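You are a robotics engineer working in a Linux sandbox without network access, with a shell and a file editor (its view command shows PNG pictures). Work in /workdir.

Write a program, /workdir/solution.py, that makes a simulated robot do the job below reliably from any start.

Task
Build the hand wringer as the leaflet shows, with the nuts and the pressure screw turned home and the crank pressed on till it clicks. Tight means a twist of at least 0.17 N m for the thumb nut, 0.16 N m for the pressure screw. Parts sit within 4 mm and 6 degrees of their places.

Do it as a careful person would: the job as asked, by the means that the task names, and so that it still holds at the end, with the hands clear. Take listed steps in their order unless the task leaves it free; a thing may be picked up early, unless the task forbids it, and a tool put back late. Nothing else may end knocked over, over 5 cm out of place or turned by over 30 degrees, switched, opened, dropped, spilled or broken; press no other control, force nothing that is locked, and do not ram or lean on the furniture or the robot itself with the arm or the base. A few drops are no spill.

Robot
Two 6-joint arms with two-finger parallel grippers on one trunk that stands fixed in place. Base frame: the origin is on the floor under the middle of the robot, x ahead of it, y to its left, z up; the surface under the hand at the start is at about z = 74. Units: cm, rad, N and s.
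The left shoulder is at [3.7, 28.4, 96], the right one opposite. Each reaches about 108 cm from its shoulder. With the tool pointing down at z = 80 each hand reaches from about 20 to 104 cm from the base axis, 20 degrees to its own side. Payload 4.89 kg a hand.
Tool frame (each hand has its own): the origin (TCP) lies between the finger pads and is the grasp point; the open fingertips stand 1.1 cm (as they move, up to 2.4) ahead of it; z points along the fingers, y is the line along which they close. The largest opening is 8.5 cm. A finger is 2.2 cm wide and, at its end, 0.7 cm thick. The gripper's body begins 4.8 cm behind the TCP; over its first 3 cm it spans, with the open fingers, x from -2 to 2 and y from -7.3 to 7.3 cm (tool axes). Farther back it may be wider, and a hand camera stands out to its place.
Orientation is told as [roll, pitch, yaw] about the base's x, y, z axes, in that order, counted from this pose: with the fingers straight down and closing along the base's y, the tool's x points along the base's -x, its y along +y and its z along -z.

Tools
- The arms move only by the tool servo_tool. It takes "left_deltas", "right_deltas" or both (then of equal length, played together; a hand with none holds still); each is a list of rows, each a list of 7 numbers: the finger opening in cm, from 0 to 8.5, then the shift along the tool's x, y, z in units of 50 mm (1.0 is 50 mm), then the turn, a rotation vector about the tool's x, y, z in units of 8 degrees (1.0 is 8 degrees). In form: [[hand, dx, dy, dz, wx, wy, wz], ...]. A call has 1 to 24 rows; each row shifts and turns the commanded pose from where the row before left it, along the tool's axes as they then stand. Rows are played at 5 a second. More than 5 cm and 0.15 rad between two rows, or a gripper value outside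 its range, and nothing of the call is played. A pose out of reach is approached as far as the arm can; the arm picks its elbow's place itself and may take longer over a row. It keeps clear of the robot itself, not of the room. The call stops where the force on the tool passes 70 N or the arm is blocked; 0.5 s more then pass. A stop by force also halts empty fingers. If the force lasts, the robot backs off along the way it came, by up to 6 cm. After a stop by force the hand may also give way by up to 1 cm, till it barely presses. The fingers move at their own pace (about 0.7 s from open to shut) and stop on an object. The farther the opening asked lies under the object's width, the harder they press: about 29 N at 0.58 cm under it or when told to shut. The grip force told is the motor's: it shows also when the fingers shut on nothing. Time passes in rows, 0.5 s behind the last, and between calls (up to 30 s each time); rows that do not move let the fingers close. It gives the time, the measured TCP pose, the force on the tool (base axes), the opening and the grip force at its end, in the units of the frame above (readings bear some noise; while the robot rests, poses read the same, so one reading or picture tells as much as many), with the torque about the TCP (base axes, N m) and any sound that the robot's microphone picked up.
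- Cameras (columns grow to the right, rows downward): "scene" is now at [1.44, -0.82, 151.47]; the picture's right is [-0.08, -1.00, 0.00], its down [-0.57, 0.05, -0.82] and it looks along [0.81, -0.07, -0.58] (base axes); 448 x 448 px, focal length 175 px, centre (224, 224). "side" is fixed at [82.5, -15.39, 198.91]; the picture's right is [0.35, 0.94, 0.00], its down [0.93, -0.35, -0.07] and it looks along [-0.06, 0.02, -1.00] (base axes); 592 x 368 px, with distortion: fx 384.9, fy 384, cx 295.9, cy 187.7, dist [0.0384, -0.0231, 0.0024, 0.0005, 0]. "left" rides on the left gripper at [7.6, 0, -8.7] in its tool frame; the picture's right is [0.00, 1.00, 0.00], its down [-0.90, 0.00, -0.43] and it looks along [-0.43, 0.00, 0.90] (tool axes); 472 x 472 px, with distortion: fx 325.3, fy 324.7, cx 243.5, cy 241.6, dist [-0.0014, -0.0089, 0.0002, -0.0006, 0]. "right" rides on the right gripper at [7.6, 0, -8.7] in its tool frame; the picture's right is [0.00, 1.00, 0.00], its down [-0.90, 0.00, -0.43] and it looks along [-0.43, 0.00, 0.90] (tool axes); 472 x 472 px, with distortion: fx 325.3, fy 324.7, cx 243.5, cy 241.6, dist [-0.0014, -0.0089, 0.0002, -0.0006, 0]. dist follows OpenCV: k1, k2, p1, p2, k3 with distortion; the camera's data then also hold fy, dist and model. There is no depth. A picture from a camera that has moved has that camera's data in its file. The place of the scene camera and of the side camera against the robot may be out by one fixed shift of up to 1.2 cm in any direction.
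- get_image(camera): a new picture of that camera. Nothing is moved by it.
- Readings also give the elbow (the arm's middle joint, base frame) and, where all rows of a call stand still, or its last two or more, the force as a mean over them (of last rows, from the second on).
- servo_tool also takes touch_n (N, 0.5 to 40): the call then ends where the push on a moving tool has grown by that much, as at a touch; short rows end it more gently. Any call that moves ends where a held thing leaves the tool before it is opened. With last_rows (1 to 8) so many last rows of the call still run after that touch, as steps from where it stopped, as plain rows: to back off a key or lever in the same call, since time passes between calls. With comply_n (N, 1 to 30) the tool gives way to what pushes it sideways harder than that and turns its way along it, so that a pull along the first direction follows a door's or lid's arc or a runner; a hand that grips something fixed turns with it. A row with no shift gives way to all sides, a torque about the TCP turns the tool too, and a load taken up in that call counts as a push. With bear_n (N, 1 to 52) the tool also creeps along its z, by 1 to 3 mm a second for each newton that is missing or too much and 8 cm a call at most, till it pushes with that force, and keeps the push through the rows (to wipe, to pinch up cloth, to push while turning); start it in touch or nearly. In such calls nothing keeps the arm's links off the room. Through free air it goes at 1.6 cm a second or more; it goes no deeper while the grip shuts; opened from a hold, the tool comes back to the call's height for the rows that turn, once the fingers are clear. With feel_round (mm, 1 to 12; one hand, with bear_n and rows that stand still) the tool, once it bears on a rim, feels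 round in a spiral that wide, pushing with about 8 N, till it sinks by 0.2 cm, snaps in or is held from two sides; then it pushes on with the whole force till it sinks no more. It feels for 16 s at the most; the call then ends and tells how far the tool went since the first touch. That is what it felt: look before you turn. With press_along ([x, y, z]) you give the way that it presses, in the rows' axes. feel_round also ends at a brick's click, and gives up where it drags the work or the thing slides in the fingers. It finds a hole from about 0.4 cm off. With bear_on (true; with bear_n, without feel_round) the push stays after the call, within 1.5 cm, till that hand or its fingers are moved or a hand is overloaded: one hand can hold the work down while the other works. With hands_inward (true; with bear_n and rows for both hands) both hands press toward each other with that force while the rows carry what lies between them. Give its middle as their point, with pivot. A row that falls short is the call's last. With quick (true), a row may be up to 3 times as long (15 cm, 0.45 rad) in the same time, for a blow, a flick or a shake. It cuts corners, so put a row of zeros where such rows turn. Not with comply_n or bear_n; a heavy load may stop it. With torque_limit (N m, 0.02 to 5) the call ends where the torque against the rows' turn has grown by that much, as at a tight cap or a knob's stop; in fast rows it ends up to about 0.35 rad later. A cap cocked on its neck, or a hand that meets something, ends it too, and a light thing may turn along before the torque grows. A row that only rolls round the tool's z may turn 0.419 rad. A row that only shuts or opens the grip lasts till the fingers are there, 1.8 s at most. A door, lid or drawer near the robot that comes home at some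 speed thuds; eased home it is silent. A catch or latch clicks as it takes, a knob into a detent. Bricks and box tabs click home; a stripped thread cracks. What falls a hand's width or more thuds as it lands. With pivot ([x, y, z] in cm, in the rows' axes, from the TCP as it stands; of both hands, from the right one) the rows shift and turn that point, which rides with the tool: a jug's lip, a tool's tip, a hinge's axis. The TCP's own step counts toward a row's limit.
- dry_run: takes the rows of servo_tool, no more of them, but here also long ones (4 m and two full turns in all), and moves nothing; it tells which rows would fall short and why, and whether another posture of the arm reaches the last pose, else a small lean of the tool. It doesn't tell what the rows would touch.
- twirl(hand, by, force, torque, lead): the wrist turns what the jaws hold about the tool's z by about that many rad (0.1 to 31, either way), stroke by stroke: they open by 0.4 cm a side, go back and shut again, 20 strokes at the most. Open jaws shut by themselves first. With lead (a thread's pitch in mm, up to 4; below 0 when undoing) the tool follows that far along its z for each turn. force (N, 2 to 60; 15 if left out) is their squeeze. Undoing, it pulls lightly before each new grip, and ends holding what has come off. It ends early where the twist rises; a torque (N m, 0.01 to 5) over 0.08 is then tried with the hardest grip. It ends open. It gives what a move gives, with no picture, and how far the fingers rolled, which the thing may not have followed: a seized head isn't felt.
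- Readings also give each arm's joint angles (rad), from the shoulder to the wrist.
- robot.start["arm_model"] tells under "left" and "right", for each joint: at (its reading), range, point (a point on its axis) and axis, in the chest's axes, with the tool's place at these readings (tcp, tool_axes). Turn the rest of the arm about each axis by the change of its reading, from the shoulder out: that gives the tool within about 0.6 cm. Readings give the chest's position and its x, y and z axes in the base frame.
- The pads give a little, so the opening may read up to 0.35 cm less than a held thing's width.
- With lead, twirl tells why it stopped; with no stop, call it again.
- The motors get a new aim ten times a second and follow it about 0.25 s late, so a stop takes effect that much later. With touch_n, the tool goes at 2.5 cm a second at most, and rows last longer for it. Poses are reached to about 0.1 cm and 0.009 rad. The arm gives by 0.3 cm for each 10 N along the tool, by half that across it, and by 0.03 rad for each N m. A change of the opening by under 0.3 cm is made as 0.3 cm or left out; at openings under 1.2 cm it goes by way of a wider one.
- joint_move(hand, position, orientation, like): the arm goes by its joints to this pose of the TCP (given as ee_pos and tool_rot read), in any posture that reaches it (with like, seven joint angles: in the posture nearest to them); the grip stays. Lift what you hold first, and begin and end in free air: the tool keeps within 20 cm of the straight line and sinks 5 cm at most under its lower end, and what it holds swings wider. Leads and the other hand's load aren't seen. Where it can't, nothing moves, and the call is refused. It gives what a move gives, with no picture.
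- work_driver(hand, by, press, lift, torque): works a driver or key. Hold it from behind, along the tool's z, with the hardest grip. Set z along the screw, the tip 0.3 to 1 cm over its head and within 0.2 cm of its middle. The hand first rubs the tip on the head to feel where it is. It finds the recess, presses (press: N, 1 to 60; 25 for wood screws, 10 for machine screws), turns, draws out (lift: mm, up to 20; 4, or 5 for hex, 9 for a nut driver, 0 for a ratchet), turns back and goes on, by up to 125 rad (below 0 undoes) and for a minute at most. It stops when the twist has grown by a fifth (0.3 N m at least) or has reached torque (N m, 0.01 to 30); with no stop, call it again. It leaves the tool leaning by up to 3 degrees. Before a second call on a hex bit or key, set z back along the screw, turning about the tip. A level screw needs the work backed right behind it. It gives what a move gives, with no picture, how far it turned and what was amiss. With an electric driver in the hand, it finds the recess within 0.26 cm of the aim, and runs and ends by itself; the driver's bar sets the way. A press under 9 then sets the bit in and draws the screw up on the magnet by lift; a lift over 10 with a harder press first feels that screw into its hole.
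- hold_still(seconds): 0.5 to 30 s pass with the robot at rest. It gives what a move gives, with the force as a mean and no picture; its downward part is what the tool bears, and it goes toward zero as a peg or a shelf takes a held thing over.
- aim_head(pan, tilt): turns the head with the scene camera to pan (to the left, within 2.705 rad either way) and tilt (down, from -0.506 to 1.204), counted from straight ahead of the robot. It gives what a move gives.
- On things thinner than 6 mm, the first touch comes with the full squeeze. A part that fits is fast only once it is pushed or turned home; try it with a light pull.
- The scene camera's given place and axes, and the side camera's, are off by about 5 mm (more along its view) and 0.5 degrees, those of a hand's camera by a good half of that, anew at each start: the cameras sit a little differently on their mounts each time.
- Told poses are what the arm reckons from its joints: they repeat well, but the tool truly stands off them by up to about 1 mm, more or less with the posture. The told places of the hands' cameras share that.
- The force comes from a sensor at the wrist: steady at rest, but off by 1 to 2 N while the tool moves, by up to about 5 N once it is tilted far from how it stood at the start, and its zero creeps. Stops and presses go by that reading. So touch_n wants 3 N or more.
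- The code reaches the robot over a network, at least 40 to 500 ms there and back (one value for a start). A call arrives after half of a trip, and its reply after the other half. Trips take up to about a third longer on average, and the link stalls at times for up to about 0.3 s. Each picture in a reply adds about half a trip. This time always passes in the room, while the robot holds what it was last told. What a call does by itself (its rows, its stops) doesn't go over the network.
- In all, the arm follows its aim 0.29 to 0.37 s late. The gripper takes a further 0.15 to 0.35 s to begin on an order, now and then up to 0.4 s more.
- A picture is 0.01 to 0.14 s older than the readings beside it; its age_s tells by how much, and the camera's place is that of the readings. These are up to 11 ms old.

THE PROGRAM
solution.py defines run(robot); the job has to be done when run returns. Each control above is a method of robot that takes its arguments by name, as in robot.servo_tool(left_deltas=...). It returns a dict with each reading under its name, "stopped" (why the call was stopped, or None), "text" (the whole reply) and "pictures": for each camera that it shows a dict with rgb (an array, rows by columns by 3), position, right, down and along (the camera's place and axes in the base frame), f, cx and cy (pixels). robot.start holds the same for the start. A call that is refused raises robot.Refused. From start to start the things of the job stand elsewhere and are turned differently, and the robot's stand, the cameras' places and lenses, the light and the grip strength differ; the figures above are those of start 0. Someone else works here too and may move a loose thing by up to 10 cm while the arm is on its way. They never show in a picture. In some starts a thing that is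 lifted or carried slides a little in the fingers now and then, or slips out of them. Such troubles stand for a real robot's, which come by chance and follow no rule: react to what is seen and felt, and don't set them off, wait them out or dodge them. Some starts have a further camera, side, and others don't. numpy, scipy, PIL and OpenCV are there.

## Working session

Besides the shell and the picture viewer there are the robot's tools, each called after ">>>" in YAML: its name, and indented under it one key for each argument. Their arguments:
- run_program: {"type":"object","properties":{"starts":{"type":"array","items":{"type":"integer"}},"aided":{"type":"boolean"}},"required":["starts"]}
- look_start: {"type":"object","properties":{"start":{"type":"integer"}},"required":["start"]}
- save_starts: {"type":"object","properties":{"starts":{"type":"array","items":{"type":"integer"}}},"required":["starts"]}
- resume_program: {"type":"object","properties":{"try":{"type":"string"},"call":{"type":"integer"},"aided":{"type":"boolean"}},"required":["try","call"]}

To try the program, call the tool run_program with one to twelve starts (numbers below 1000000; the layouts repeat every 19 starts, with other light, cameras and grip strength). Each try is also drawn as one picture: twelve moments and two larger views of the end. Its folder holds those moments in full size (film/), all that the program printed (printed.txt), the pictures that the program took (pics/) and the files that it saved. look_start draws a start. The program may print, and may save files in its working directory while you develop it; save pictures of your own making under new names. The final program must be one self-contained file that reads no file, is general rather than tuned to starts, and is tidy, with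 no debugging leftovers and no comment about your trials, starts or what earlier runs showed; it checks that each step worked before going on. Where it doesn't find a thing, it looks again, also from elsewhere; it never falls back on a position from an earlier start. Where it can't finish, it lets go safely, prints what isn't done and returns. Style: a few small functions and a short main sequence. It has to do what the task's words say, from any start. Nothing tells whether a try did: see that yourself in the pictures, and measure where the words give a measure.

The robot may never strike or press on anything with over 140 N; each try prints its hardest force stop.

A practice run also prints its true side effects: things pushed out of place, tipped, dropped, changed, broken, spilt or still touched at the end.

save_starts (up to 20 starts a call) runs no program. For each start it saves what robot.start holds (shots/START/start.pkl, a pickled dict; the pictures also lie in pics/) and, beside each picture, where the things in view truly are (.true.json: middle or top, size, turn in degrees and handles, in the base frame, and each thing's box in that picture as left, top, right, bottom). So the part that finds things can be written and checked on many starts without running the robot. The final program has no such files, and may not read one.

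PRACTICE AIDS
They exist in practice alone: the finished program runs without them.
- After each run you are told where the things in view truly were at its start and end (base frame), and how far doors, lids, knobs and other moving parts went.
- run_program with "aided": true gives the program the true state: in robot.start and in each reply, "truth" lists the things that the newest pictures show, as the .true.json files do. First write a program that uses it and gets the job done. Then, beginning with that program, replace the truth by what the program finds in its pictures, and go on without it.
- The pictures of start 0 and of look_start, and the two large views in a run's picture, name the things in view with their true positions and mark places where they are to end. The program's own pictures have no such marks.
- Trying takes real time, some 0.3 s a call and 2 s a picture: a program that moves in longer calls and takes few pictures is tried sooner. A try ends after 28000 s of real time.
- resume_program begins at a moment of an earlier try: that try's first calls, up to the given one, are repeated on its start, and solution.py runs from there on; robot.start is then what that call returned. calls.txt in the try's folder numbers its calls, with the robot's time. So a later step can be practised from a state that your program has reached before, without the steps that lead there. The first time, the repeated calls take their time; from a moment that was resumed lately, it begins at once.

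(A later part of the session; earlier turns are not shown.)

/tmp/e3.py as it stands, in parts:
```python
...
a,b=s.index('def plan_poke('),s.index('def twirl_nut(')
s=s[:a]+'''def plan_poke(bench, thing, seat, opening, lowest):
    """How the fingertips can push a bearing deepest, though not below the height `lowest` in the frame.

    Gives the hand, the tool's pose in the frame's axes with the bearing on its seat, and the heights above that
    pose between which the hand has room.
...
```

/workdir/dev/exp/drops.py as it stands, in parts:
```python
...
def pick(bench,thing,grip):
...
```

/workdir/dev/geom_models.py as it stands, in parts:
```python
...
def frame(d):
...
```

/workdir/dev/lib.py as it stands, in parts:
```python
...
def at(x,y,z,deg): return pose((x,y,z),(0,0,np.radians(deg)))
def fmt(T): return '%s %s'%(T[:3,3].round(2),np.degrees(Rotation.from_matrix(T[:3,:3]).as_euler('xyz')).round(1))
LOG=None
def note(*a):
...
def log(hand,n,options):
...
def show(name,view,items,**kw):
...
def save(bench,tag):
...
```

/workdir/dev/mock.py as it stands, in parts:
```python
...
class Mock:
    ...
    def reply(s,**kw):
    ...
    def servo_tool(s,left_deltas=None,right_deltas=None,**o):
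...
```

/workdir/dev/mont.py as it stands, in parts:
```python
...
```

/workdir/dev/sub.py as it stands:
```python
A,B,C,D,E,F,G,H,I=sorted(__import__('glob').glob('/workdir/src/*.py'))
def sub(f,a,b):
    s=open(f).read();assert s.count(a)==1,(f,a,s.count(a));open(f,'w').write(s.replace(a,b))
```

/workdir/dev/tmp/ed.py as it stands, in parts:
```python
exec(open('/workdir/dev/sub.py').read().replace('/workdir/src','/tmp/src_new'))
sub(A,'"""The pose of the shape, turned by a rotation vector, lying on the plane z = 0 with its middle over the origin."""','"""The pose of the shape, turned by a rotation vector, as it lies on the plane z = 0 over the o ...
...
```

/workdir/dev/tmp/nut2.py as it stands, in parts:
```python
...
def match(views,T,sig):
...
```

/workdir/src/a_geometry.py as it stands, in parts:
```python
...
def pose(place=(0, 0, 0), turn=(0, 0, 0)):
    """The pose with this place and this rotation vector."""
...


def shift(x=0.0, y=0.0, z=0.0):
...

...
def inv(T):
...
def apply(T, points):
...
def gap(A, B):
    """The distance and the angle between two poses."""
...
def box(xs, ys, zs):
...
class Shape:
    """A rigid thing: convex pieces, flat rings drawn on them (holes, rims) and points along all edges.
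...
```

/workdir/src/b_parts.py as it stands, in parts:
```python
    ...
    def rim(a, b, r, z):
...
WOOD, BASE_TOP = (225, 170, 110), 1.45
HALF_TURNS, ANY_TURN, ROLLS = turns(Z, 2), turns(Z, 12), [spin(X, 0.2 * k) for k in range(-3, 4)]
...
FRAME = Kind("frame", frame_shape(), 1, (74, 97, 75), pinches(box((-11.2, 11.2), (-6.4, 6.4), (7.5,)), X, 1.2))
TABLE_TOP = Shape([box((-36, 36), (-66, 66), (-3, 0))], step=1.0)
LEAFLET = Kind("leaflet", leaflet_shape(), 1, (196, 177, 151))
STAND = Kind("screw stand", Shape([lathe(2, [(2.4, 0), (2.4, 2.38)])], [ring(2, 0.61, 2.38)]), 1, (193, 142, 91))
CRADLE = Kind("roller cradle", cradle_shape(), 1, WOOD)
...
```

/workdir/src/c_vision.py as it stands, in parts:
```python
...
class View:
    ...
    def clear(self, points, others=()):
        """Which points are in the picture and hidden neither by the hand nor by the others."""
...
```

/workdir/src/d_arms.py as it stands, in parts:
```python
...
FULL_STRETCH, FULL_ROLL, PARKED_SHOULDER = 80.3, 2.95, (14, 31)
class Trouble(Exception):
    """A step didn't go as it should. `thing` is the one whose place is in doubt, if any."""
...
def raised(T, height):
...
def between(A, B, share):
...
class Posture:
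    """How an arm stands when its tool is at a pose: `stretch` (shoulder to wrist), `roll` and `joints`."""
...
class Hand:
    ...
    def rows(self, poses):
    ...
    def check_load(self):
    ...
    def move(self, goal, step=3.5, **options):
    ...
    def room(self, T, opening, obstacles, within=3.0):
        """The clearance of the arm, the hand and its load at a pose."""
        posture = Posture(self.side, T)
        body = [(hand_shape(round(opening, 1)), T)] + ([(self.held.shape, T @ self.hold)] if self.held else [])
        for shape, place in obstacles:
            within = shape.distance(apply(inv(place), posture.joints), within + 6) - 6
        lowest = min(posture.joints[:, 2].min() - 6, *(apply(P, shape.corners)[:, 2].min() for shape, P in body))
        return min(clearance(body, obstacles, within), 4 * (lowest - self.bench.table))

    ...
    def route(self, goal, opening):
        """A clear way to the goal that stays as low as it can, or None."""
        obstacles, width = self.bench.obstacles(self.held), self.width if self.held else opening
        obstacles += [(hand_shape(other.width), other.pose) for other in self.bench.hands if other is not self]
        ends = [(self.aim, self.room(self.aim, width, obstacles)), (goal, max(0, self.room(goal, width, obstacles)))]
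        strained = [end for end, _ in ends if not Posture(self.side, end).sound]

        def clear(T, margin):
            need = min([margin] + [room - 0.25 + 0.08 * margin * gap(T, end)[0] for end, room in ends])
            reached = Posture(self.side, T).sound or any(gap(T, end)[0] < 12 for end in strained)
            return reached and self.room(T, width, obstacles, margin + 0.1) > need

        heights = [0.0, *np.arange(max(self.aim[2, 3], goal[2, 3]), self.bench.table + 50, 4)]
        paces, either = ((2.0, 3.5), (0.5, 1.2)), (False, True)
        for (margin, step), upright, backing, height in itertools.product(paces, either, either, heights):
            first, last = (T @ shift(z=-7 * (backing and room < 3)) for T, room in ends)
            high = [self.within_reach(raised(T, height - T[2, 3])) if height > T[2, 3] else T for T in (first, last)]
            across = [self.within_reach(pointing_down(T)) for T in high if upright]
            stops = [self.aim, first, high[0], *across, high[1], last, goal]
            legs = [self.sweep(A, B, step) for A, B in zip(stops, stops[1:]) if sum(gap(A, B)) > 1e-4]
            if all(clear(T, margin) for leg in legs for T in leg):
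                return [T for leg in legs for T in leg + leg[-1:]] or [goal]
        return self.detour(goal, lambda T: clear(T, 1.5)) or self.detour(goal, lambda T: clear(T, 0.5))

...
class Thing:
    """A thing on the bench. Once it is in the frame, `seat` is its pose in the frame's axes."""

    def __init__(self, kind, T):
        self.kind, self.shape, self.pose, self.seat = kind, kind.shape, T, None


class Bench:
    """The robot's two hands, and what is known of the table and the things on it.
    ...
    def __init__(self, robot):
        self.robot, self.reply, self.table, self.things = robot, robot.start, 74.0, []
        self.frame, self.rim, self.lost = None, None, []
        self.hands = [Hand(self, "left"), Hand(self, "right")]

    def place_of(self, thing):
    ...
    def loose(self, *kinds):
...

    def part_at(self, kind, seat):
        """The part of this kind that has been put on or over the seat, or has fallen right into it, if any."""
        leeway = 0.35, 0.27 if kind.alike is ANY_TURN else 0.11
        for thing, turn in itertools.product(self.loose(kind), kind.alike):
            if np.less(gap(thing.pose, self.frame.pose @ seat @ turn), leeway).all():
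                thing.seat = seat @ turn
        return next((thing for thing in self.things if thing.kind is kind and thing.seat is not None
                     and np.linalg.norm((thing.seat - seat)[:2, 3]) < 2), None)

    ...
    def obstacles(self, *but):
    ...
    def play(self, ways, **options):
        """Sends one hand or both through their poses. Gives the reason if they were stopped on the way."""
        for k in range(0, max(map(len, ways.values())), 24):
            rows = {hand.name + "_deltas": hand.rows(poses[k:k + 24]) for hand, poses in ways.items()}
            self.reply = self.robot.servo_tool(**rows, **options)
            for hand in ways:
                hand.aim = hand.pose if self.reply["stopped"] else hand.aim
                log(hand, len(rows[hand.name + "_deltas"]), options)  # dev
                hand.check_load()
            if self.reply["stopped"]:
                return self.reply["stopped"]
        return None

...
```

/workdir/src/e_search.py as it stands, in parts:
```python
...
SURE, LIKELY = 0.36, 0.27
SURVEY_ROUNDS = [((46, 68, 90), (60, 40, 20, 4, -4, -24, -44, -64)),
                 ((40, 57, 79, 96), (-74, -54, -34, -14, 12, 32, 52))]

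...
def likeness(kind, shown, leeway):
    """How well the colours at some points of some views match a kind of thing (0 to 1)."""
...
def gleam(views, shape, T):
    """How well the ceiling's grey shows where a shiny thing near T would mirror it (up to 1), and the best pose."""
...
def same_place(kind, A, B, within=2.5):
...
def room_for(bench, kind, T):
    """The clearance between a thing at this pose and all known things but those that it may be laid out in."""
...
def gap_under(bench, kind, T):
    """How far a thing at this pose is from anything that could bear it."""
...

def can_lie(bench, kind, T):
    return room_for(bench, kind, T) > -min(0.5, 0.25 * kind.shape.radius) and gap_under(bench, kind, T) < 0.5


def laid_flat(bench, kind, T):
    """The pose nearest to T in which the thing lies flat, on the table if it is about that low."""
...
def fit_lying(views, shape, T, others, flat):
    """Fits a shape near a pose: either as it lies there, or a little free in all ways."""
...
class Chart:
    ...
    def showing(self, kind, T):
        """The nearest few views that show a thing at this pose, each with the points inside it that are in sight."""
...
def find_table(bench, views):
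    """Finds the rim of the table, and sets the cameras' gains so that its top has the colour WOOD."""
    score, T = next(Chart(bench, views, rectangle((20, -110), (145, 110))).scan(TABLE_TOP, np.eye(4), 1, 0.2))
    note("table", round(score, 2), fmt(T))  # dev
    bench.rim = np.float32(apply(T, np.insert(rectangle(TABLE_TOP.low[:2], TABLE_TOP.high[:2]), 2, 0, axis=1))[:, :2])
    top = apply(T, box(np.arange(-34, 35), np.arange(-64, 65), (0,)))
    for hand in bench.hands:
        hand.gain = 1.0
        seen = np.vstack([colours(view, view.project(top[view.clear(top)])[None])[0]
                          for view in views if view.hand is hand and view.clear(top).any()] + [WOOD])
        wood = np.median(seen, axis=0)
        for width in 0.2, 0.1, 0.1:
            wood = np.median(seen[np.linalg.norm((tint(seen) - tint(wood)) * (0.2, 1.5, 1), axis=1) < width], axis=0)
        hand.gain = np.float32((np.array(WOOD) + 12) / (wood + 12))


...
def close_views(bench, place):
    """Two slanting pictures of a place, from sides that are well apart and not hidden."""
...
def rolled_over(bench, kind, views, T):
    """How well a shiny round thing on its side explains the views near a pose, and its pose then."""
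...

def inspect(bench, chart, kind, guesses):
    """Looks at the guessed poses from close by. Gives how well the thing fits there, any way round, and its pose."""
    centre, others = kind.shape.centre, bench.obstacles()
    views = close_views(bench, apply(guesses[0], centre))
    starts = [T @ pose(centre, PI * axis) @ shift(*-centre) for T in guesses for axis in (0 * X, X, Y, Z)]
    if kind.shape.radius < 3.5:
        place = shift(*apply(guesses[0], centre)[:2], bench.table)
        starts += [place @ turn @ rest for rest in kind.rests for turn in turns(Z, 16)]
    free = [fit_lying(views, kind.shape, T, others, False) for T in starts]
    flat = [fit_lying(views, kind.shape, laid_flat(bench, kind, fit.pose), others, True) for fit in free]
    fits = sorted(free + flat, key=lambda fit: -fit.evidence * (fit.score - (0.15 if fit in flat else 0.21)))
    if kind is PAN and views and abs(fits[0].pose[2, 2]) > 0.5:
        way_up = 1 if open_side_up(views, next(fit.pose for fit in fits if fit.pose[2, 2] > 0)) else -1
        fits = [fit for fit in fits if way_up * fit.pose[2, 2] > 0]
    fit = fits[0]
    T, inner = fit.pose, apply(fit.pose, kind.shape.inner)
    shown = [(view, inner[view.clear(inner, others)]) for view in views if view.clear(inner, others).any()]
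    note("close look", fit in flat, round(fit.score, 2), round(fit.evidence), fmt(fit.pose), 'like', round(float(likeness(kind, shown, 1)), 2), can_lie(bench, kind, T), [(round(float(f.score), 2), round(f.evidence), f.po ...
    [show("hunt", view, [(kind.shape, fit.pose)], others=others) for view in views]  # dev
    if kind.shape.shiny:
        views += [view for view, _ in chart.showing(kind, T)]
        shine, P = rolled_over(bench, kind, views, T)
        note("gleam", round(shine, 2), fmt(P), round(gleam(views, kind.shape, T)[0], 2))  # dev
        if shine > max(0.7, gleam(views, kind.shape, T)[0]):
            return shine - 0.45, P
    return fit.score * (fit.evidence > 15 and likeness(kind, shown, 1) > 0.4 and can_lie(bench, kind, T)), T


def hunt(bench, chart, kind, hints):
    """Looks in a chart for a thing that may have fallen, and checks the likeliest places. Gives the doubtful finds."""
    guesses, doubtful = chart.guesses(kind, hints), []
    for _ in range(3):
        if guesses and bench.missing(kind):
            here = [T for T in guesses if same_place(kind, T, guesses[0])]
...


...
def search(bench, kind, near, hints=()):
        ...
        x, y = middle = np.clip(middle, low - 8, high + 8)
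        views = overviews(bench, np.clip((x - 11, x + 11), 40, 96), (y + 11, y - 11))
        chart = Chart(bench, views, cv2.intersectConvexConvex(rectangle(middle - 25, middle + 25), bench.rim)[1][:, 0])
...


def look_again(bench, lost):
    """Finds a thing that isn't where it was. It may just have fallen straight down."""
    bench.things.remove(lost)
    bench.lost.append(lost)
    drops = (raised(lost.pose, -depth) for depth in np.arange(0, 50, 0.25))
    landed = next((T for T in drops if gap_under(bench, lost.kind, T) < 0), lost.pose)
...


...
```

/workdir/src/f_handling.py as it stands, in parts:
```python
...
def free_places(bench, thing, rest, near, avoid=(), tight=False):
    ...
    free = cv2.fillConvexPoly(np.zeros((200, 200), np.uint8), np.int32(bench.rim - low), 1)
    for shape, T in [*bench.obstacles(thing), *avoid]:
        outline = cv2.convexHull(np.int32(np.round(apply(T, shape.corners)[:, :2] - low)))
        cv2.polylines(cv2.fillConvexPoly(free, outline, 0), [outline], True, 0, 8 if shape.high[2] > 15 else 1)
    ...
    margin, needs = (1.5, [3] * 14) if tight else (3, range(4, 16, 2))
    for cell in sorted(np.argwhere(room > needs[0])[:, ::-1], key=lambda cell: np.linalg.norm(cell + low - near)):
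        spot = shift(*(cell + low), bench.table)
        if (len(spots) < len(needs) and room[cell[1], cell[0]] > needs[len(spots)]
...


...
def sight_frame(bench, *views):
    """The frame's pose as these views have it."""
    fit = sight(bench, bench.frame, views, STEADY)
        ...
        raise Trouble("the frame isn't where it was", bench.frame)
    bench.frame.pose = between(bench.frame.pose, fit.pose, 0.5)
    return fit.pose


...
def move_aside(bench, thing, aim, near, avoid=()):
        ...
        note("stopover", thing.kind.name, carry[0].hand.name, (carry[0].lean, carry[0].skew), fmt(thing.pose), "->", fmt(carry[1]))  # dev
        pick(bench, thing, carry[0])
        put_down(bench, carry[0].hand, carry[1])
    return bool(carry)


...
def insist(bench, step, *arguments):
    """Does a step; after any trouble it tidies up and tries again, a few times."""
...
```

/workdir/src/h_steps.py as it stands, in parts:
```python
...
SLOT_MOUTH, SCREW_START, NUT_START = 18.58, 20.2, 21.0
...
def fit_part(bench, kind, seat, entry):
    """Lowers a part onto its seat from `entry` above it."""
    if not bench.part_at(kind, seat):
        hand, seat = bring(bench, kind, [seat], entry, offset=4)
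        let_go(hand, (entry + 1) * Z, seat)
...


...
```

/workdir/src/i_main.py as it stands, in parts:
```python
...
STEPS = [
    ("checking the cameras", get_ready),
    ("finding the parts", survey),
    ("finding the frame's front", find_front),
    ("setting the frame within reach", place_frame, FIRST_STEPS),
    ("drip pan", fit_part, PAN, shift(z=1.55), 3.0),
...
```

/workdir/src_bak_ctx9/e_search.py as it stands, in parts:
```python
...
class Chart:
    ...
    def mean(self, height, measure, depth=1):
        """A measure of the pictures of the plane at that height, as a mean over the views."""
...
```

```bash
cd /workdir; rm -rf src_bak_ctx11; cp -r src src_bak_ctx11; python3 - <<'E'
exec(open('/workdir/dev/sub.py').read())
# shelf
sub(B,'''TABLE_TOP = Shape([box((-36, 36), (-66, 66), (-3, 0))], step=1.0)
''','''TABLE_TOP = Shape([box((-36, 36), (-66, 66), (-3, 0))], step=1.0)
WALL_SHELF = Shape([box((20, 40), (-110, -14), (59, 90))], step=5.0)
''')
sub(D,'''        for shape, place in obstacles:
            within = shape.distance''','''        for shape, place in obstacles + self.bench.overhead:
            within = shape.distance''')
sub(D,'''        self.frame, self.rim, self.lost = None, None, []''','''        self.frame, self.rim, self.overhead, self.lost = None, None, [], []''')
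sub(E,'''    top = apply(T, box(np.arange(-34, 35), np.arange(-64, 65), (0,)))
''','''    bench.overhead = [(WALL_SHELF, T)]
    top = apply(T, box(np.arange(-34, 35), np.arange(-64, 65), (0,)))
''')
sub(E,'''"""Finds the rim of the table, and sets the cameras' gains so that its top has the colour WOOD."""''','''"""Finds the table, and with it the shelf over it. Sets the cameras' gains so that its top has the colour WOOD."""''')
sub(E,"((40, 57, 79, 96), (","((40, 57, 76, 91), (")
sub(E,"np.clip((x - 11, x + 11), 40, 96)","np.clip((x - 11, x + 11), 40, min(96, high[0]))")
# rows that fall short
sub(D,'''            for hand in ways:
                hand.aim = hand.pose if self.reply["stopped"] else hand.aim
                log(hand, len(rows[hand.name + "_deltas"]), options)  # dev
                hand.check_load()
            if self.reply["stopped"]:
                return self.reply["stopped"]
''','''            stopped = self.reply["stopped"] or next((key for key in self.reply if "out of reach" in key), None)
            for hand in ways:
                hand.aim = hand.pose if stopped else hand.aim
                log(hand, len(rows[hand.name + "_deltas"]), options)  # dev
                hand.check_load()
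            if stopped:
                return stopped
''')
sub(D,'''        strained = [end for end, _ in ends if not Posture(self.side, end).sound]
''','''        strained = [end for end, _ in ends if not Posture(self.side, end).sound]
        longest = max([FULL_STRETCH] + [Posture(self.side, end).stretch + 0.01 for end in strained])
''')
sub(D,'''            reached = Posture(self.side, T).sound or any(gap(T, end)[0] < 12 for end in strained)
''','''            posture = Posture(self.side, T)
            reached = posture.sound or (posture.stretch < longest and any(gap(T, end)[0] < 12 for end in strained))
''')
# parts that fall into place
sub(D,'''    """A thing on the bench. Once it is in the frame, `seat` is its pose in the frame's axes."""

    def __init__(self, kind, T):
        self.kind, self.shape, self.pose, self.seat = kind, kind.shape, T, None
''','''    """A thing on the bench. `goal` is where it is being taken; once there, `seat` is its pose in the frame's axes."""

    def __init__(self, kind, T):
        self.kind, self.shape, self.pose, self.goal, self.seat = kind, kind.shape, T, None, None
''')
sub(D,'''    def part_at(self, kind, seat):
        """The part of this kind that has been put on or over the seat, or has fallen right into it, if any."""
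        leeway = 0.35, 0.27 if kind.alike is ANY_TURN else 0.11
        for thing, turn in itertools.product(self.loose(kind), kind.alike):
            if np.less(gap(thing.pose, self.frame.pose @ seat @ turn), leeway).all():
                thing.seat = seat @ turn
''','''    def part_at(self, kind, seat, above=0.0):
        """The part of this kind that has been put on or over the seat, or has fallen into it or so far above it."""
        leeway = 0.35, 0.27 if kind.alike is ANY_TURN else 0.11
        for thing, turn in itertools.product(self.loose(kind), kind.alike):
            place = inv(self.frame.pose) @ thing.pose
            in_line = raised(seat @ turn, np.clip(place[2, 3] - seat[2, 3], 0, above))
            if np.less(gap(place, in_line), leeway).all():
                thing.seat = in_line
''')
sub(H,'''    if not bench.part_at(kind, seat):
        start_bearing''','''    if not bench.part_at(kind, seat, SLOT_MOUTH - seat[2, 3]):
        start_bearing''')
sub(F,'''                pick(bench, thing, carry[0])
                return carry[0].hand, carry[1]
''','''                thing.goal = carry[1]
                pick(bench, thing, carry[0])
                return carry[0].hand, thing.goal
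''')
sub(E,'''def inspect(bench, chart, kind, guesses):''','''def credit(bench, kind, views, fit):
    """The score of a fit, provided that it rests on enough edges and that the colours match."""
    inner = apply(fit.pose, kind.shape.inner)
    shown = [(view, inner[view.clear(inner, bench.obstacles())]) for view in views]
    return fit.score * (fit.evidence > 15 and likeness(kind, [s for s in shown if len(s[1])], 1) > 0.4)


def inspect(bench, chart, kind, guesses):''')
s=open(E).read()
a=s.index("    fit = fits[0]\n");b=s.index("def hunt(")
s=s[:a]+'''    fit, T = fits[0], fits[0].pose
    note("close look", fit in flat, round(fit.score, 2), round(fit.evidence), fmt(fit.pose), 'credit', round(float(credit(bench, kind, views, fit)), 2), can_lie(bench, kind, T), [(round(float(f.score), 2), round(f.evidence), f.pose[2, :3].round(1).tolist()) for fs in (free, flat) for k, f in enumerate(fs) if all(g.pose[2, :3] @ f.pose[2, :3] < .8 or g.score <= f.score for g in fs) and f.score > .25][:8])  # dev
    [show("hunt", view, [(kind.shape, fit.pose)], others=others) for view in views]  # dev
    if kind.shape.shiny:
        all_views = views + [view for view, _ in chart.showing(kind, T)]
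        shine, P = rolled_over(bench, kind, all_views, T)
        note("gleam", round(shine, 2), fmt(P), round(gleam(all_views, kind.shape, T)[0], 2))  # dev
        if shine > max(0.7, gleam(all_views, kind.shape, T)[0]):
            return shine - 0.45, P
    return credit(bench, kind, views, fit) * can_lie(bench, kind, T), T


'''+s[b:]
open(E,'w').write(s)
sub(E,'''def look_again(bench, lost):
    """Finds a thing that isn't where it was. It may just have fallen straight down."""
    bench.things.remove(lost)
    bench.lost.append(lost)
    drops''','''def look_inside(bench, kind, goal):
    """Looks whether a part has dropped into the frame at its goal, wholly or partly, and notes it there."""
    views, others = close_views(bench, goal[:3, 3]), bench.obstacles()
    starts = (raised(laid_flat(bench, kind, goal), height) for height in np.arange(-12, 2, 0.5))
    fits = [fit_lying(views, kind.shape, T, others, False) for T in starts]
    note("inside", kind.name, [(round(float(f.pose[2, 3] - goal[2, 3]), 1), round(float(f.score), 2), round(f.evidence), bool(credit(bench, kind, views, f))) for f in fits if f.score > 0.25])  # dev
    fits = [fit for fit in fits if credit(bench, kind, views, fit) > SURE]
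    if fits:
        bench.things.append(Thing(kind, max(fits, key=lambda fit: fit.evidence * (fit.score - 0.21)).pose))
        note("found", kind.name, "inside", fmt(inv(bench.frame.pose) @ bench.things[-1].pose))  # dev
    return bool(fits)


def look_again(bench, lost):
    """Finds a thing that isn't where it was. It may just have fallen straight down, perhaps right into its place."""
    bench.things.remove(lost)
    bench.lost.append(lost)
    over_goal = lost.goal is not None and np.linalg.norm((lost.pose - lost.goal)[:2, 3]) < 5
    if over_goal and look_inside(bench, lost.kind, lost.goal):
        return
    drops''')
# duplicates
sub(E,'''def can_lie(bench, kind, T):
    return room_for(bench, kind, T) > -min(0.5, 0.25 * kind.shape.radius) and gap_under(bench, kind, T) < 0.5
''','''def can_lie(bench, kind, T):
    taken = any(same_place(kind, T, bench.place_of(twin), 1.2) for twin in bench.things if twin.kind is kind)
    free = not taken and room_for(bench, kind, T) > -min(0.5, 0.25 * kind.shape.radius)
    return free and gap_under(bench, kind, T) < 0.5
''')
# weak frame sightings
sub(F,'''    """The frame's pose as these views have it."""''','''    """The frame's pose as these views have it. Where little of it shows, what was known before counts for more."""''')
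sub(F,'''    bench.frame.pose = between(bench.frame.pose, fit.pose, 0.5)
    return fit.pose
''','''    T = between(bench.frame.pose, fit.pose, min(1, fit.evidence / 120))
    bench.frame.pose = between(bench.frame.pose, T, 0.5)
    return T
''')
# rim margin
sub(F,'''    for shape, T in [*bench.obstacles(thing), *avoid]:
''','''    inland = cv2.distanceTransform(free, cv2.DIST_L2, 5) > (3 if tight else 10)
    for shape, T in [*bench.obstacles(thing), *avoid]:
''')
sub(F,'''    for cell in sorted(np.argwhere(room > needs[0])[:, ::-1], key=lambda cell: np.linalg.norm(cell + low - near)):
''','''    for cell in sorted(np.argwhere(inland & (room > 3))[:, ::-1], key=lambda cell: np.linalg.norm(cell + low - near)):
''')
E
awk 'length>120 && !/# dev$/ {print FILENAME": "FNR}' src/*.py; sed -n 60,120p dev/lib.py; grep -n "bench.reply\[\"stopped\"\]\|reply\[\"stopped\"\]" src/*.py
```

```text
    note('TRUTH',[(o['name'],o['centre'],o['yaw'],o['tilt']) for o in seen if thing is None or o['name'] in (thing.kind.name,'wringer frame')])
def save(bench,tag):
    d=dict(things=[(t.kind.name,t.pose,t.seat) for t in bench.things],mounts=[h.mount for h in bench.hands],told=[h.told_mount for h in bench.hands],gains=[h.gain for h in bench.hands],rim=bench.rim,
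           hands=[(h.aim,h.opening) for h in bench.hands],time=bench.reply['time_s'],views=VIEWS[0])
    if 'runs' in os.getcwd(): pickle.dump(d,open('state_%s.pk'%tag,'wb'))
    note('=== saved',tag,'time',bench.reply['time_s'])
def restore(robot,path):
    d=pickle.load(open(path,'rb'));K={k.name:k for k in globals().values() if isinstance(k,Kind)}
    robot.start.setdefault('pictures',{})
    for h in ('left','right'):
        if h not in robot.start['pictures']: robot.start['pictures'][h]=robot.get_image(camera=h)['pictures'][h]
    b=Bench(robot)
    for n,T,s in d['things']:
        b.things.append(Thing(K[n],T));b.things[-1].seat=s
    b.frame=b.loose(FRAME)[0];b.rim=d['rim']
    for h,g in zip(b.hands,d.get('gains',(1,1))): h.gain=g
    for h,m,t,(aim,o) in zip(b.hands,d['mounts'],d['told'],d['hands']):
        h.mount,h.told_mount,h.opening=m,t,o
    return b
src/d_arms.py:322:            stopped = self.reply["stopped"] or next((key for key in self.reply if "out of reach" in key), None)
src/h_steps.py:70:    if way and not bench.reply["stopped"]:
src/h_steps.py:144:        more, stopped = abs(bench.reply["fingers rolled"]), bench.reply["stopped"]
```

```bash
cd /workdir; python3 - <<'E'
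s=open('dev/lib.py').read()
s=s.replace("b.frame=b.loose(FRAME)[0];b.rim=d['rim']","b.frame=b.loose(FRAME)[0];b.rim=d['rim'];b.overhead=[(WALL_SHELF,shift(*b.rim.mean(0),74))]")
s=s.replace("def fmt(T): return","import warnings;warnings.filterwarnings('ignore','Gimbal')\ndef fmt(T): return")
open('dev/lib.py','w').write(s)
E
cat > dev/exp/inside.py <<'E'
NUMBER=int(os.getcwd().split('start')[-1]);RNG=np.random.default_rng(NUMBER)
NAMES=['drip pan','bronze bearing','drive roller','middle bearing','top roller','top bearing','leaf spring','thrust cup','bridge','thumb nut','pressure screw','feed board','crank']
TODO={n for k,n in enumerate(NAMES) if (k+NUMBER)%3==0}
_line_up=line_up
def line_up(bench,hand,seat,back):
    target=_line_up(bench,hand,seat,back);name=hand.held.kind.name
    if name in TODO:
        TODO.discard(name);share=RNG.choice([0,.6]);shut=hand.opening
        if share: hand.move(shift(*back*(1-share)*(Z if name!='crank' else 1))@target,0.3,touch_n=5)
        note('TEST drop',name,share,fmt(hand.pose));print('drop',name,share)
        hand.opening=min(8.5,hand.gripped+1.0);bench.reply=bench.robot.servo_tool(**{hand.name+'_deltas':hand.rows([hand.aim]*5)})
        hand.move(shift(*-3*hand.aim[:3,2])@hand.aim) if 0 else None
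        thing,hand.held=hand.held,None;thing.pose=hand.pose@hand.hold
        hand.move(shift(*-4*hand.aim[:3,2])@hand.aim,1.0,touch_n=10)
        raise Trouble(f'the {name} slipped out of the fingers',thing)
    return target
def run(robot):
    import traceback
    bench,done=Bench(robot),0
    try:
        for _,step,*arguments in STEPS:
            note('=====',done,_,'cpu',round(time.process_time()))
            insist(bench,step,*arguments);done+=1;save(bench,done)
    except Trouble: print('NOT DONE',STEPS[done][0])
    except Exception: traceback.print_exc(file=sys.stdout);note(traceback.format_exc())
    with contextlib.suppress(Trouble): insist(bench,clear_hands)
    print('steps',done,'time',bench.reply['time_s'],'cpu',round(time.process_time()))
E
cat dev/build.py; cat dev/mock.py | head -70; cat dev/par.sh
```

```text
"build.py final | dev [first last [state]]"
import sys,glob,re
if sys.argv[1]=='final':
    text=''.join(open(f).read() for f in sorted(glob.glob('/workdir/src/*.py')))
    text=''.join(l for l in text.splitlines(True) if not l.rstrip().endswith('# dev'))
    open('/workdir/solution.py','w').write(text);compile(text,'solution.py','exec');print(len(text.splitlines()),'lines')
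else:
    # self-contained snapshot, so that src may be edited while it runs
    text=''.join(open(f).read() for f in sorted(glob.glob('/workdir/src/*.py')))
    lib=open('/workdir/dev/lib.py').read()
    lib=''.join(l for l in lib.splitlines(True) if not l.startswith('for _f in'))
    extra=open(sys.argv.pop(2)).read() if sys.argv[1]=='exp' else ''
    first,last=(int(a) for a in (sys.argv[2:4] or (0,99)))
    state=sys.argv[4] if len(sys.argv)>4 else None
    text+='\n'+lib+f'''
def run(robot):
    import traceback
    bench={'restore(robot,%r)'%state if state else 'Bench(robot)'}
    done={first}
    try:
        for _,step,*arguments in STEPS[{first}:{last}]:
            note('=====',done,_,'cpu',round(time.process_time()))
            insist(bench,step,*arguments);done+=1;save(bench,done)
        if {last}>50: insist(bench,clear_hands)
    except Trouble: print('NOT DONE',STEPS[done][0])
    except Exception: traceback.print_exc(file=sys.stdout);note(traceback.format_exc())
    print('steps',done,'time',bench.reply['time_s'],'cpu',round(time.process_time()))
'''
    text+=extra
    open('/workdir/solution.py','w').write(text);compile(text,'solution.py','exec')
"kinematic mock: plans the whole job on a surveyed layout"
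exec(open('/workdir/dev/lib.py').read())
import copy,types,traceback
V='-v' in sys.argv
class Mock:
    class Refused(Exception): pass
    def __init__(s):
        s.start=pickle.load(open('/workdir/shots/0/start.pkl','rb'));s.T={n:pose((42,58*k,110),.3*k*Z)@DOWN for n,k in (('left',1),('right',-1))};s.open={'left':8.5,'right':8.5};s.block={'left':0,'right':0};s.t=0;s.calls=0;s.pics=0
        s.start.update(s.reply())
    def reply(s,**kw):
        r=dict(stopped=None,time_s=round(s.t,1));s.calls+=1
        for n,T in s.T.items():
            r[n+'_ee_pos']=T[:3,3];r[n+'_tool_rot']=Rotation.from_matrix((T@inv(DOWN))[:3,:3]).as_euler('xyz');r[n+'_opening']=max(s.open[n],s.block[n])
            r[n+'_wrist_force']=r[n+'_torque']=np.zeros(3);r[n+'_grasp_force']=0
        return {**r,**kw}
    def servo_tool(s,left_deltas=None,right_deltas=None,**o):
        for n,rows in (('left',left_deltas),('right',right_deltas)):
            for r in rows or ():
                d,w=np.array(r[1:4])*5,np.radians(np.array(r[4:])*8)
                roll=np.abs(d).max()<1e-6 and np.abs(w[:2]).max()<1e-6
                assert 0<=r[0]<=8.5 and np.linalg.norm(d)<=5 and np.linalg.norm(w)<=(.419 if roll else .15),r
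                s.T[n]=s.T[n]@pose(d,w);s.open[n]=r[0];check(n)
        assert 1<=len(left_deltas or right_deltas)<=24
        s.t+=.2*len(left_deltas or right_deltas)+.9;return s.reply()
    def twirl(s,hand,**k): s.t+=160;s.open[hand]=3.2;return s.reply(**{'stopped':'twist','fingers rolled':37})
def check(n):
    h=B.hands[n=='right'];T=R.T[n];P=Posture(h.side,T)
    if not P.sound: WORST.append((-9,STEP,n,'unsound',round(P.stretch,1),round(P.roll,2)))
    if not FAST and 'within' not in STEP and 'room' not in STEP:
        for t in B.things:
            if t is not h.held:
                c=clearance([(hand_shape(round(max(R.open[n],R.block[n]),1)),T)],[(t.shape,B.place_of(t))],.1)
                if c<-.25 and t is not BUSY[0]: WORST.append((round(c,2),STEP,n,t.kind.name))
def note(*a):
    if V and a[0] in ('carry','poke','crank released at','stopover','frame plan'): print('  ',*a)
    elif a[0]=='detour': print('   detour',STEP,*a[1:],end=';')
    elif a[0]=='stopover': print('   stop',a[1],a[3],end=';')
    elif a[0]=='frame plan' and a[1]!=a[3]: print('   frame',a[1].split(']')[0],a[3].split(']')[0],a[4])
    elif a[0]=='crank released at': print('   crank',a[1].split('[')[2].split()[0])
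log=show=truth=save=lambda *a,**k:None
def look(self):
    R.t+=1.5;R.pics+=1;return types.SimpleNamespace(tool=self.pose,opening=self.width)
Hand.look=look
def sight(bench,thing,views,spread): return types.SimpleNamespace(pose=bench.place_of(thing),score=.6,end_score=.6,evidence=99,step=np.zeros(6))
def sight_held(hand,view): hand.held.pose=hand.pose@hand.hold;return True
Fit=lambda *a,**k:types.SimpleNamespace(step=np.zeros(6),score=1)
def find_frame(bench): pass
def look_again(bench,t): pass
_close=close_on
def close_on(hand,take,grip,thing,way=-Z):
    BUSY[0]=thing;R.block[hand.name]=span(grip.width,grip.skew)-.15;_close(hand,take,grip,thing,way)
_lg=let_go
def let_go(hand,*a,**k):
    _lg(hand,*a,**k);R.block[hand.name]=0
def press(hand,goal,way,limit,done):
    hand.move(goal,1);B.reply['heard']='snap';return 0
_pb=push_bearing
def push_bearing(b,t,*a): BUSY[0]=t;_pb(b,t,*a)
_wind=wind;_ss=screw_stroke
def screw_stroke(b,h,sc,slow):
    R.block[h.name]=5.2;_ss(b,h,sc,slow);R.block[h.name]=0;return sc.seat[2,3]<18.5
_bring=bring
def bring(*a,**k):
    h,s=_bring(*a,**k);B.reply['stopped']='touch';return h,s
def plot(B,title):
    im=np.full((330,560,3),255,np.uint8);px=lambda p:np.int32(np.c_[(60-p[:,1])*3.8,(120-p[:,0])*3.8])
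    cv2.polylines(im,[px(B.rim)],True,(150,150,150))
    for t in B.things:
        if t.seat is None:
            c=px(apply(t.pose,t.shape.corners));cv2.polylines(im,[cv2.convexHull(c)],True,(0,0,0) if t.kind not in (NUT,SCREW,CRANK) else (0,0,255));cv2.putText(im,t.kind.name.split()[-1][:3],tuple(c.mean(0).astype(int)),0,.35,(200,0,0))
#!/bin/bash
# par.sh script args... : run script once per arg, 2 at a time, outputs kept together
s=$1; shift
printf '%s\n' "$@" | OMP_NUM_THREADS=1 OPENBLAS_NUM_THREADS=1 xargs -P2 -I{} sh -c "python3 $s {} > /tmp/par_\$\$.txt 2>&1; cat /tmp/par_\$\$.txt; rm /tmp/par_\$\$.txt"
```

```bash
cd /workdir; sed -n 70,120p dev/mock.py; sed -i 's/evidence=99,/evidence=199,/' dev/mock.py; grep -n "B.rim\|\.rim *=" dev/mock.py
```

```text
            c=px(apply(t.pose,t.shape.corners));cv2.polylines(im,[cv2.convexHull(c)],True,(0,0,0) if t.kind not in (NUT,SCREW,CRANK) else (0,0,255));cv2.putText(im,t.kind.name.split()[-1][:3],tuple(c.mean(0).astype(int)),0,.35,(200,0,0))
    cv2.putText(im,title,(5,15),0,.5,(0,0,0));return im
def fresh(b,step,*a):
    R.block={'left':0,'right':0};step(b,*a)
K={k.name:k for k in globals().values() if isinstance(k,Kind)}
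FAST='-f' in sys.argv
for s in [int(a) for a in sys.argv[1:] if a[0]!='-']:
    R=Mock();B=Bench(R);th,B.rim=pickle.load(open('/workdir/dev/tmp/lay_%d.pk'%s,'rb'))[:2]
    B.things=[Thing(K[n],T) for n,T in th];B.frame=B.loose(FRAME)[0];WORST=[];BUSY=[None]
    for t in B.loose(SCREW):
        if abs(t.pose[2,2])<.5: t.pose=t.pose@BAR_DOWN[int(os.environ.get('ROLL',0))]
    yaw=np.radians([o['yaw'] for o in json.load(open(glob.glob('/workdir/shots/%d/pics/*scene.true.json'%s)[0]))['things'] if 'frame' in o['name']][0])
    if abs(wrap(yaw_of(B.frame.pose)-yaw))>1: B.frame.pose=B.frame.pose@spin(Z,PI)
    first=3
    if os.environ.get('STATE'):
        run,k,first=os.environ['STATE'].split();first=int(first);d=pickle.load(open('/workdir/runs/%s/state_%s.pk'%(run,k),'rb'));B.things=[];B.rim=d['rim']
        for n,T,seat in d['things']: B.things.append(Thing(K[n],T));B.things[-1].seat=seat
        B.frame=B.loose(FRAME)[0]
    if os.environ.get('MOVE'):
        rng=np.random.default_rng(s+100*int(os.environ['MOVE']));c=B.frame.pose[:3,3]*(1,1,0)
        dx,dy,da=rng.uniform(-3,5),rng.uniform(-6,6),rng.uniform(-.08,.08);W=pose(c+(dx,dy,0),da*Z)@shift(*-c)
        for t in B.things: t.pose=W@t.pose
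        B.rim=np.float32(apply(W,np.c_[B.rim,np.zeros(4)])[:,:2]);print('moved',round(dx,1),round(dy,1),round(da,2),fmt(B.frame.pose))
    if os.environ.get('DX'):
        W=shift(float(os.environ['DX']));print('DX',os.environ['DX'])
        for t in B.things: t.pose=W@t.pose
        B.rim=B.rim+np.float32(W[:2,3])
    print('layout',s);t0=time.time()
    for STEP,step,*args in STEPS[first:int(os.environ.get('LAST',99))]+[('end',clear_hands)]:
        t1=time.time();R.block={'left':0,'right':0}
        try: insist(B,fresh,globals()[step.__name__],*args)
        except Trouble as e:
            print('   FAIL',STEP,e);cv2.imwrite('/workdir/dev/tmp/fail_%d.png'%s,plot(B,'%d %s'%(s,STEP)))
            pickle.dump(([(t.kind.name,t.pose,t.seat) for t in B.things],B.rim),open('/workdir/dev/tmp/fail_%d.pk'%s,'wb'));break
        except Exception: traceback.print_exc(file=sys.stdout);break
        if time.time()-t1>15: print('   slow',STEP,round(time.time()-t1))
    seen=set()
    for w in sorted(WORST):
        if w[1:4] not in seen: seen.add(w[1:4]);print('   hit',w)
    print('   sim',round(R.t),'calls',R.calls,'pics',R.pics,'cpu',round(time.time()-t0))
67:    cv2.polylines(im,[px(B.rim)],True,(150,150,150))
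77:    R=Mock();B=Bench(R);th,B.rim=pickle.load(open('/workdir/dev/tmp/lay_%d.pk'%s,'rb'))[:2]
85:        run,k,first=os.environ['STATE'].split();first=int(first);d=pickle.load(open('/workdir/runs/%s/state_%s.pk'%(run,k),'rb'));B.things=[];B.rim=d['rim']
92:        B.rim=np.float32(apply(W,np.c_[B.rim,np.zeros(4)])[:,:2]);print('moved',round(dx,1),round(dy,1),round(da,2),fmt(B.frame.pose))
96:        B.rim=B.rim+np.float32(W[:2,3])
103:            pickle.dump(([(t.kind.name,t.pose,t.seat) for t in B.things],B.rim),open('/workdir/dev/tmp/fail_%d.pk'%s,'wb'));break
```

```bash
cd /workdir; sed -i "s/^    print('layout',s);t0=time.time()/    B.overhead=[(WALL_SHELF,shift(*B.rim.mean(0),74))];print('layout',s);t0=time.time()/" dev/mock.py; time timeout 570 dev/par.sh dev/mock.py 6 8 1 5 18 0 10 14 2>&1 | cut -c1-220
```

```text
layout 6
   frame [ 77.88 -23.98  74.1  [ 75.88 -25.98  74.1  []
   stop thumb nut (0, 0);   slow thumb nut 27
   crank -80.2
   sim 1879 calls 438 pics 105 cpu 78
layout 1
   crank -80.2
   sim 1766 calls 399 pics 100 cpu 42
layout 8
   stop thumb nut (0, 0);   slow thumb nut 28
   stop pressure screw (0, 0);   slow pressure screw 60
   crank -80.2
   sim 1892 calls 438 pics 106 cpu 125
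layout 18
   frame [68.43  1.47 74.03 [66.43  1.47 74.03 ['thumb nut']
   stop thumb nut (0, 0);   crank -80.2
   sim 1848 calls 430 pics 105 cpu 46
layout 5
   stop pressure screw (1.0, 0);   slow pressure screw 72
   crank -80.2
   sim 1764 calls 403 pics 103 cpu 107
layout 0
   stop leaf spring (0, 0);   slow leaf spring 16
   frame [ 87.98 -12.01  74.09 [ 71.98 -12.01  74.09 ['thumb nut', 'thumb nut', 'pressure screw']
   stop thumb nut (0, 0);   stop thumb nut (0, 0);   stop pressure screw (-0.4, 0);   stop thumb nut (-0.6, 0);   slow thumb nut 18
   crank -80.2
   sim 2048 calls 505 pics 123 cpu 80
layout 10
   frame [88.63 -5.77 73.93 [ 72.63 -13.77  73.93 ['thumb nut', 'thumb nut', 'thumb nut', 'thumb nut']
   stop thumb nut (0, 0);   stop thumb nut (0, 0);   stop thumb nut (0, 0);   stop thumb nut (0, 0);   slow making room for the last parts 21
   stop pressure screw (-0.4, 0);   slow pressure screw 59
   crank -80.2
   hit (-9, 'leaf spring', 'left', 'unsound', np.float64(80.3), np.float64(1.34))
   sim 2071 calls 512 pics 127 cpu 112
layout 14
   stop bronze bearing (-0.4, 0);   slow bronze bearing 16
   frame [87.08 -6.88 73.98 [ 71.08 -12.88  73.98 ['thumb nut', 'thumb nut', 'crank', 'thumb nut']
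   stop thumb nut (0, 0);   stop thumb nut (0, 0);   stop crank (-0.2, 0);   stop thumb nut (0, 0);   slow making room for the last parts 18
   stop thumb nut (-0.2, 0);   slow thumb nut 25
   stop pressure screw (-0.8, -0.2);   slow pressure screw 48
   crank -80.2
   sim 2090 calls 517 pics 129 cpu 138
real	6m37.543s
user	10m23.065s
sys	0m1.240s
```

```bash
cd /workdir; sed -i "s/B.overhead=\[(WALL_SHELF,shift(\*B.rim.mean(0),74))\];/B.overhead=[(globals().get('WALL_SHELF'),shift(*B.rim.mean(0),74))];/" dev/mock.py; time SRC=/workdir/src_bak_ctx11 timeout 570 dev/par.sh dev/mock.py 6 8 5 18 0 10 14 2>&1 | cut -c1-220
```

```text
layout 6
   frame [ 77.88 -23.98  74.1  [ 75.88 -25.98  74.1  []
   stop thumb nut (0, 0);   slow thumb nut 33
   crank -80.2
   sim 1881 calls 438 pics 105 cpu 79
layout 8
   stop thumb nut (0, 0);   slow thumb nut 32
   stop pressure screw (0, 0);   slow pressure screw 83
   crank -80.2
   sim 1891 calls 439 pics 106 cpu 167
layout 5
   stop pressure screw (1.0, 0);   slow pressure screw 85
   crank -80.2
   sim 1763 calls 403 pics 103 cpu 124
layout 18
   frame [68.43  1.47 74.03 [66.43  1.47 74.03 ['thumb nut']
   stop thumb nut (0, 0);   crank -80.2
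   sim 1855 calls 431 pics 105 cpu 57
layout 0
   stop leaf spring (0, 0);   slow leaf spring 18
   frame [ 87.98 -12.01  74.09 [ 71.98 -12.01  74.09 ['thumb nut', 'thumb nut', 'pressure screw']
   stop thumb nut (0, 0);   stop thumb nut (0, 0);   stop pressure screw (-0.4, 0);   slow making room for the last parts 15
   crank -80.2
   sim 2008 calls 493 pics 120 cpu 66
layout 10
   frame [88.63 -5.77 73.93 [ 72.63 -13.77  73.93 ['thumb nut', 'thumb nut', 'thumb nut', 'thumb nut']
   stop thumb nut (0, 0);   stop thumb nut (0, 0);   stop thumb nut (0, 0);   stop thumb nut (0, 0);   slow making room for the last parts 19
   stop pressure screw (-0.4, 0);   slow pressure screw 57
   crank -80.2
   hit (-9, 'leaf spring', 'left', 'unsound', np.float64(80.3), np.float64(1.34))
   sim 2023 calls 502 pics 127 cpu 106
layout 14
   stop bronze bearing (-0.4, 0);   frame [87.08 -6.88 73.98 [ 71.08 -12.88  73.98 ['thumb nut', 'thumb nut', 'crank', 'thumb nut']
   stop thumb nut (0, 0);   stop thumb nut (0, 0);   stop crank (-0.2, 0);   stop thumb nut (0, 0);   stop thumb nut (-0.2, 0);   slow thumb nut 25
   stop pressure screw (-0.8, -0.2);   slow pressure screw 53
   crank -80.2
   sim 2098 calls 518 pics 129 cpu 121
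real	6m34.402s
user	9m36.929s
sys	0m1.078s
```

```bash
cd /workdir; python3 dev/build.py exp dev/exp/inside.py
```

```text
(no output)
```

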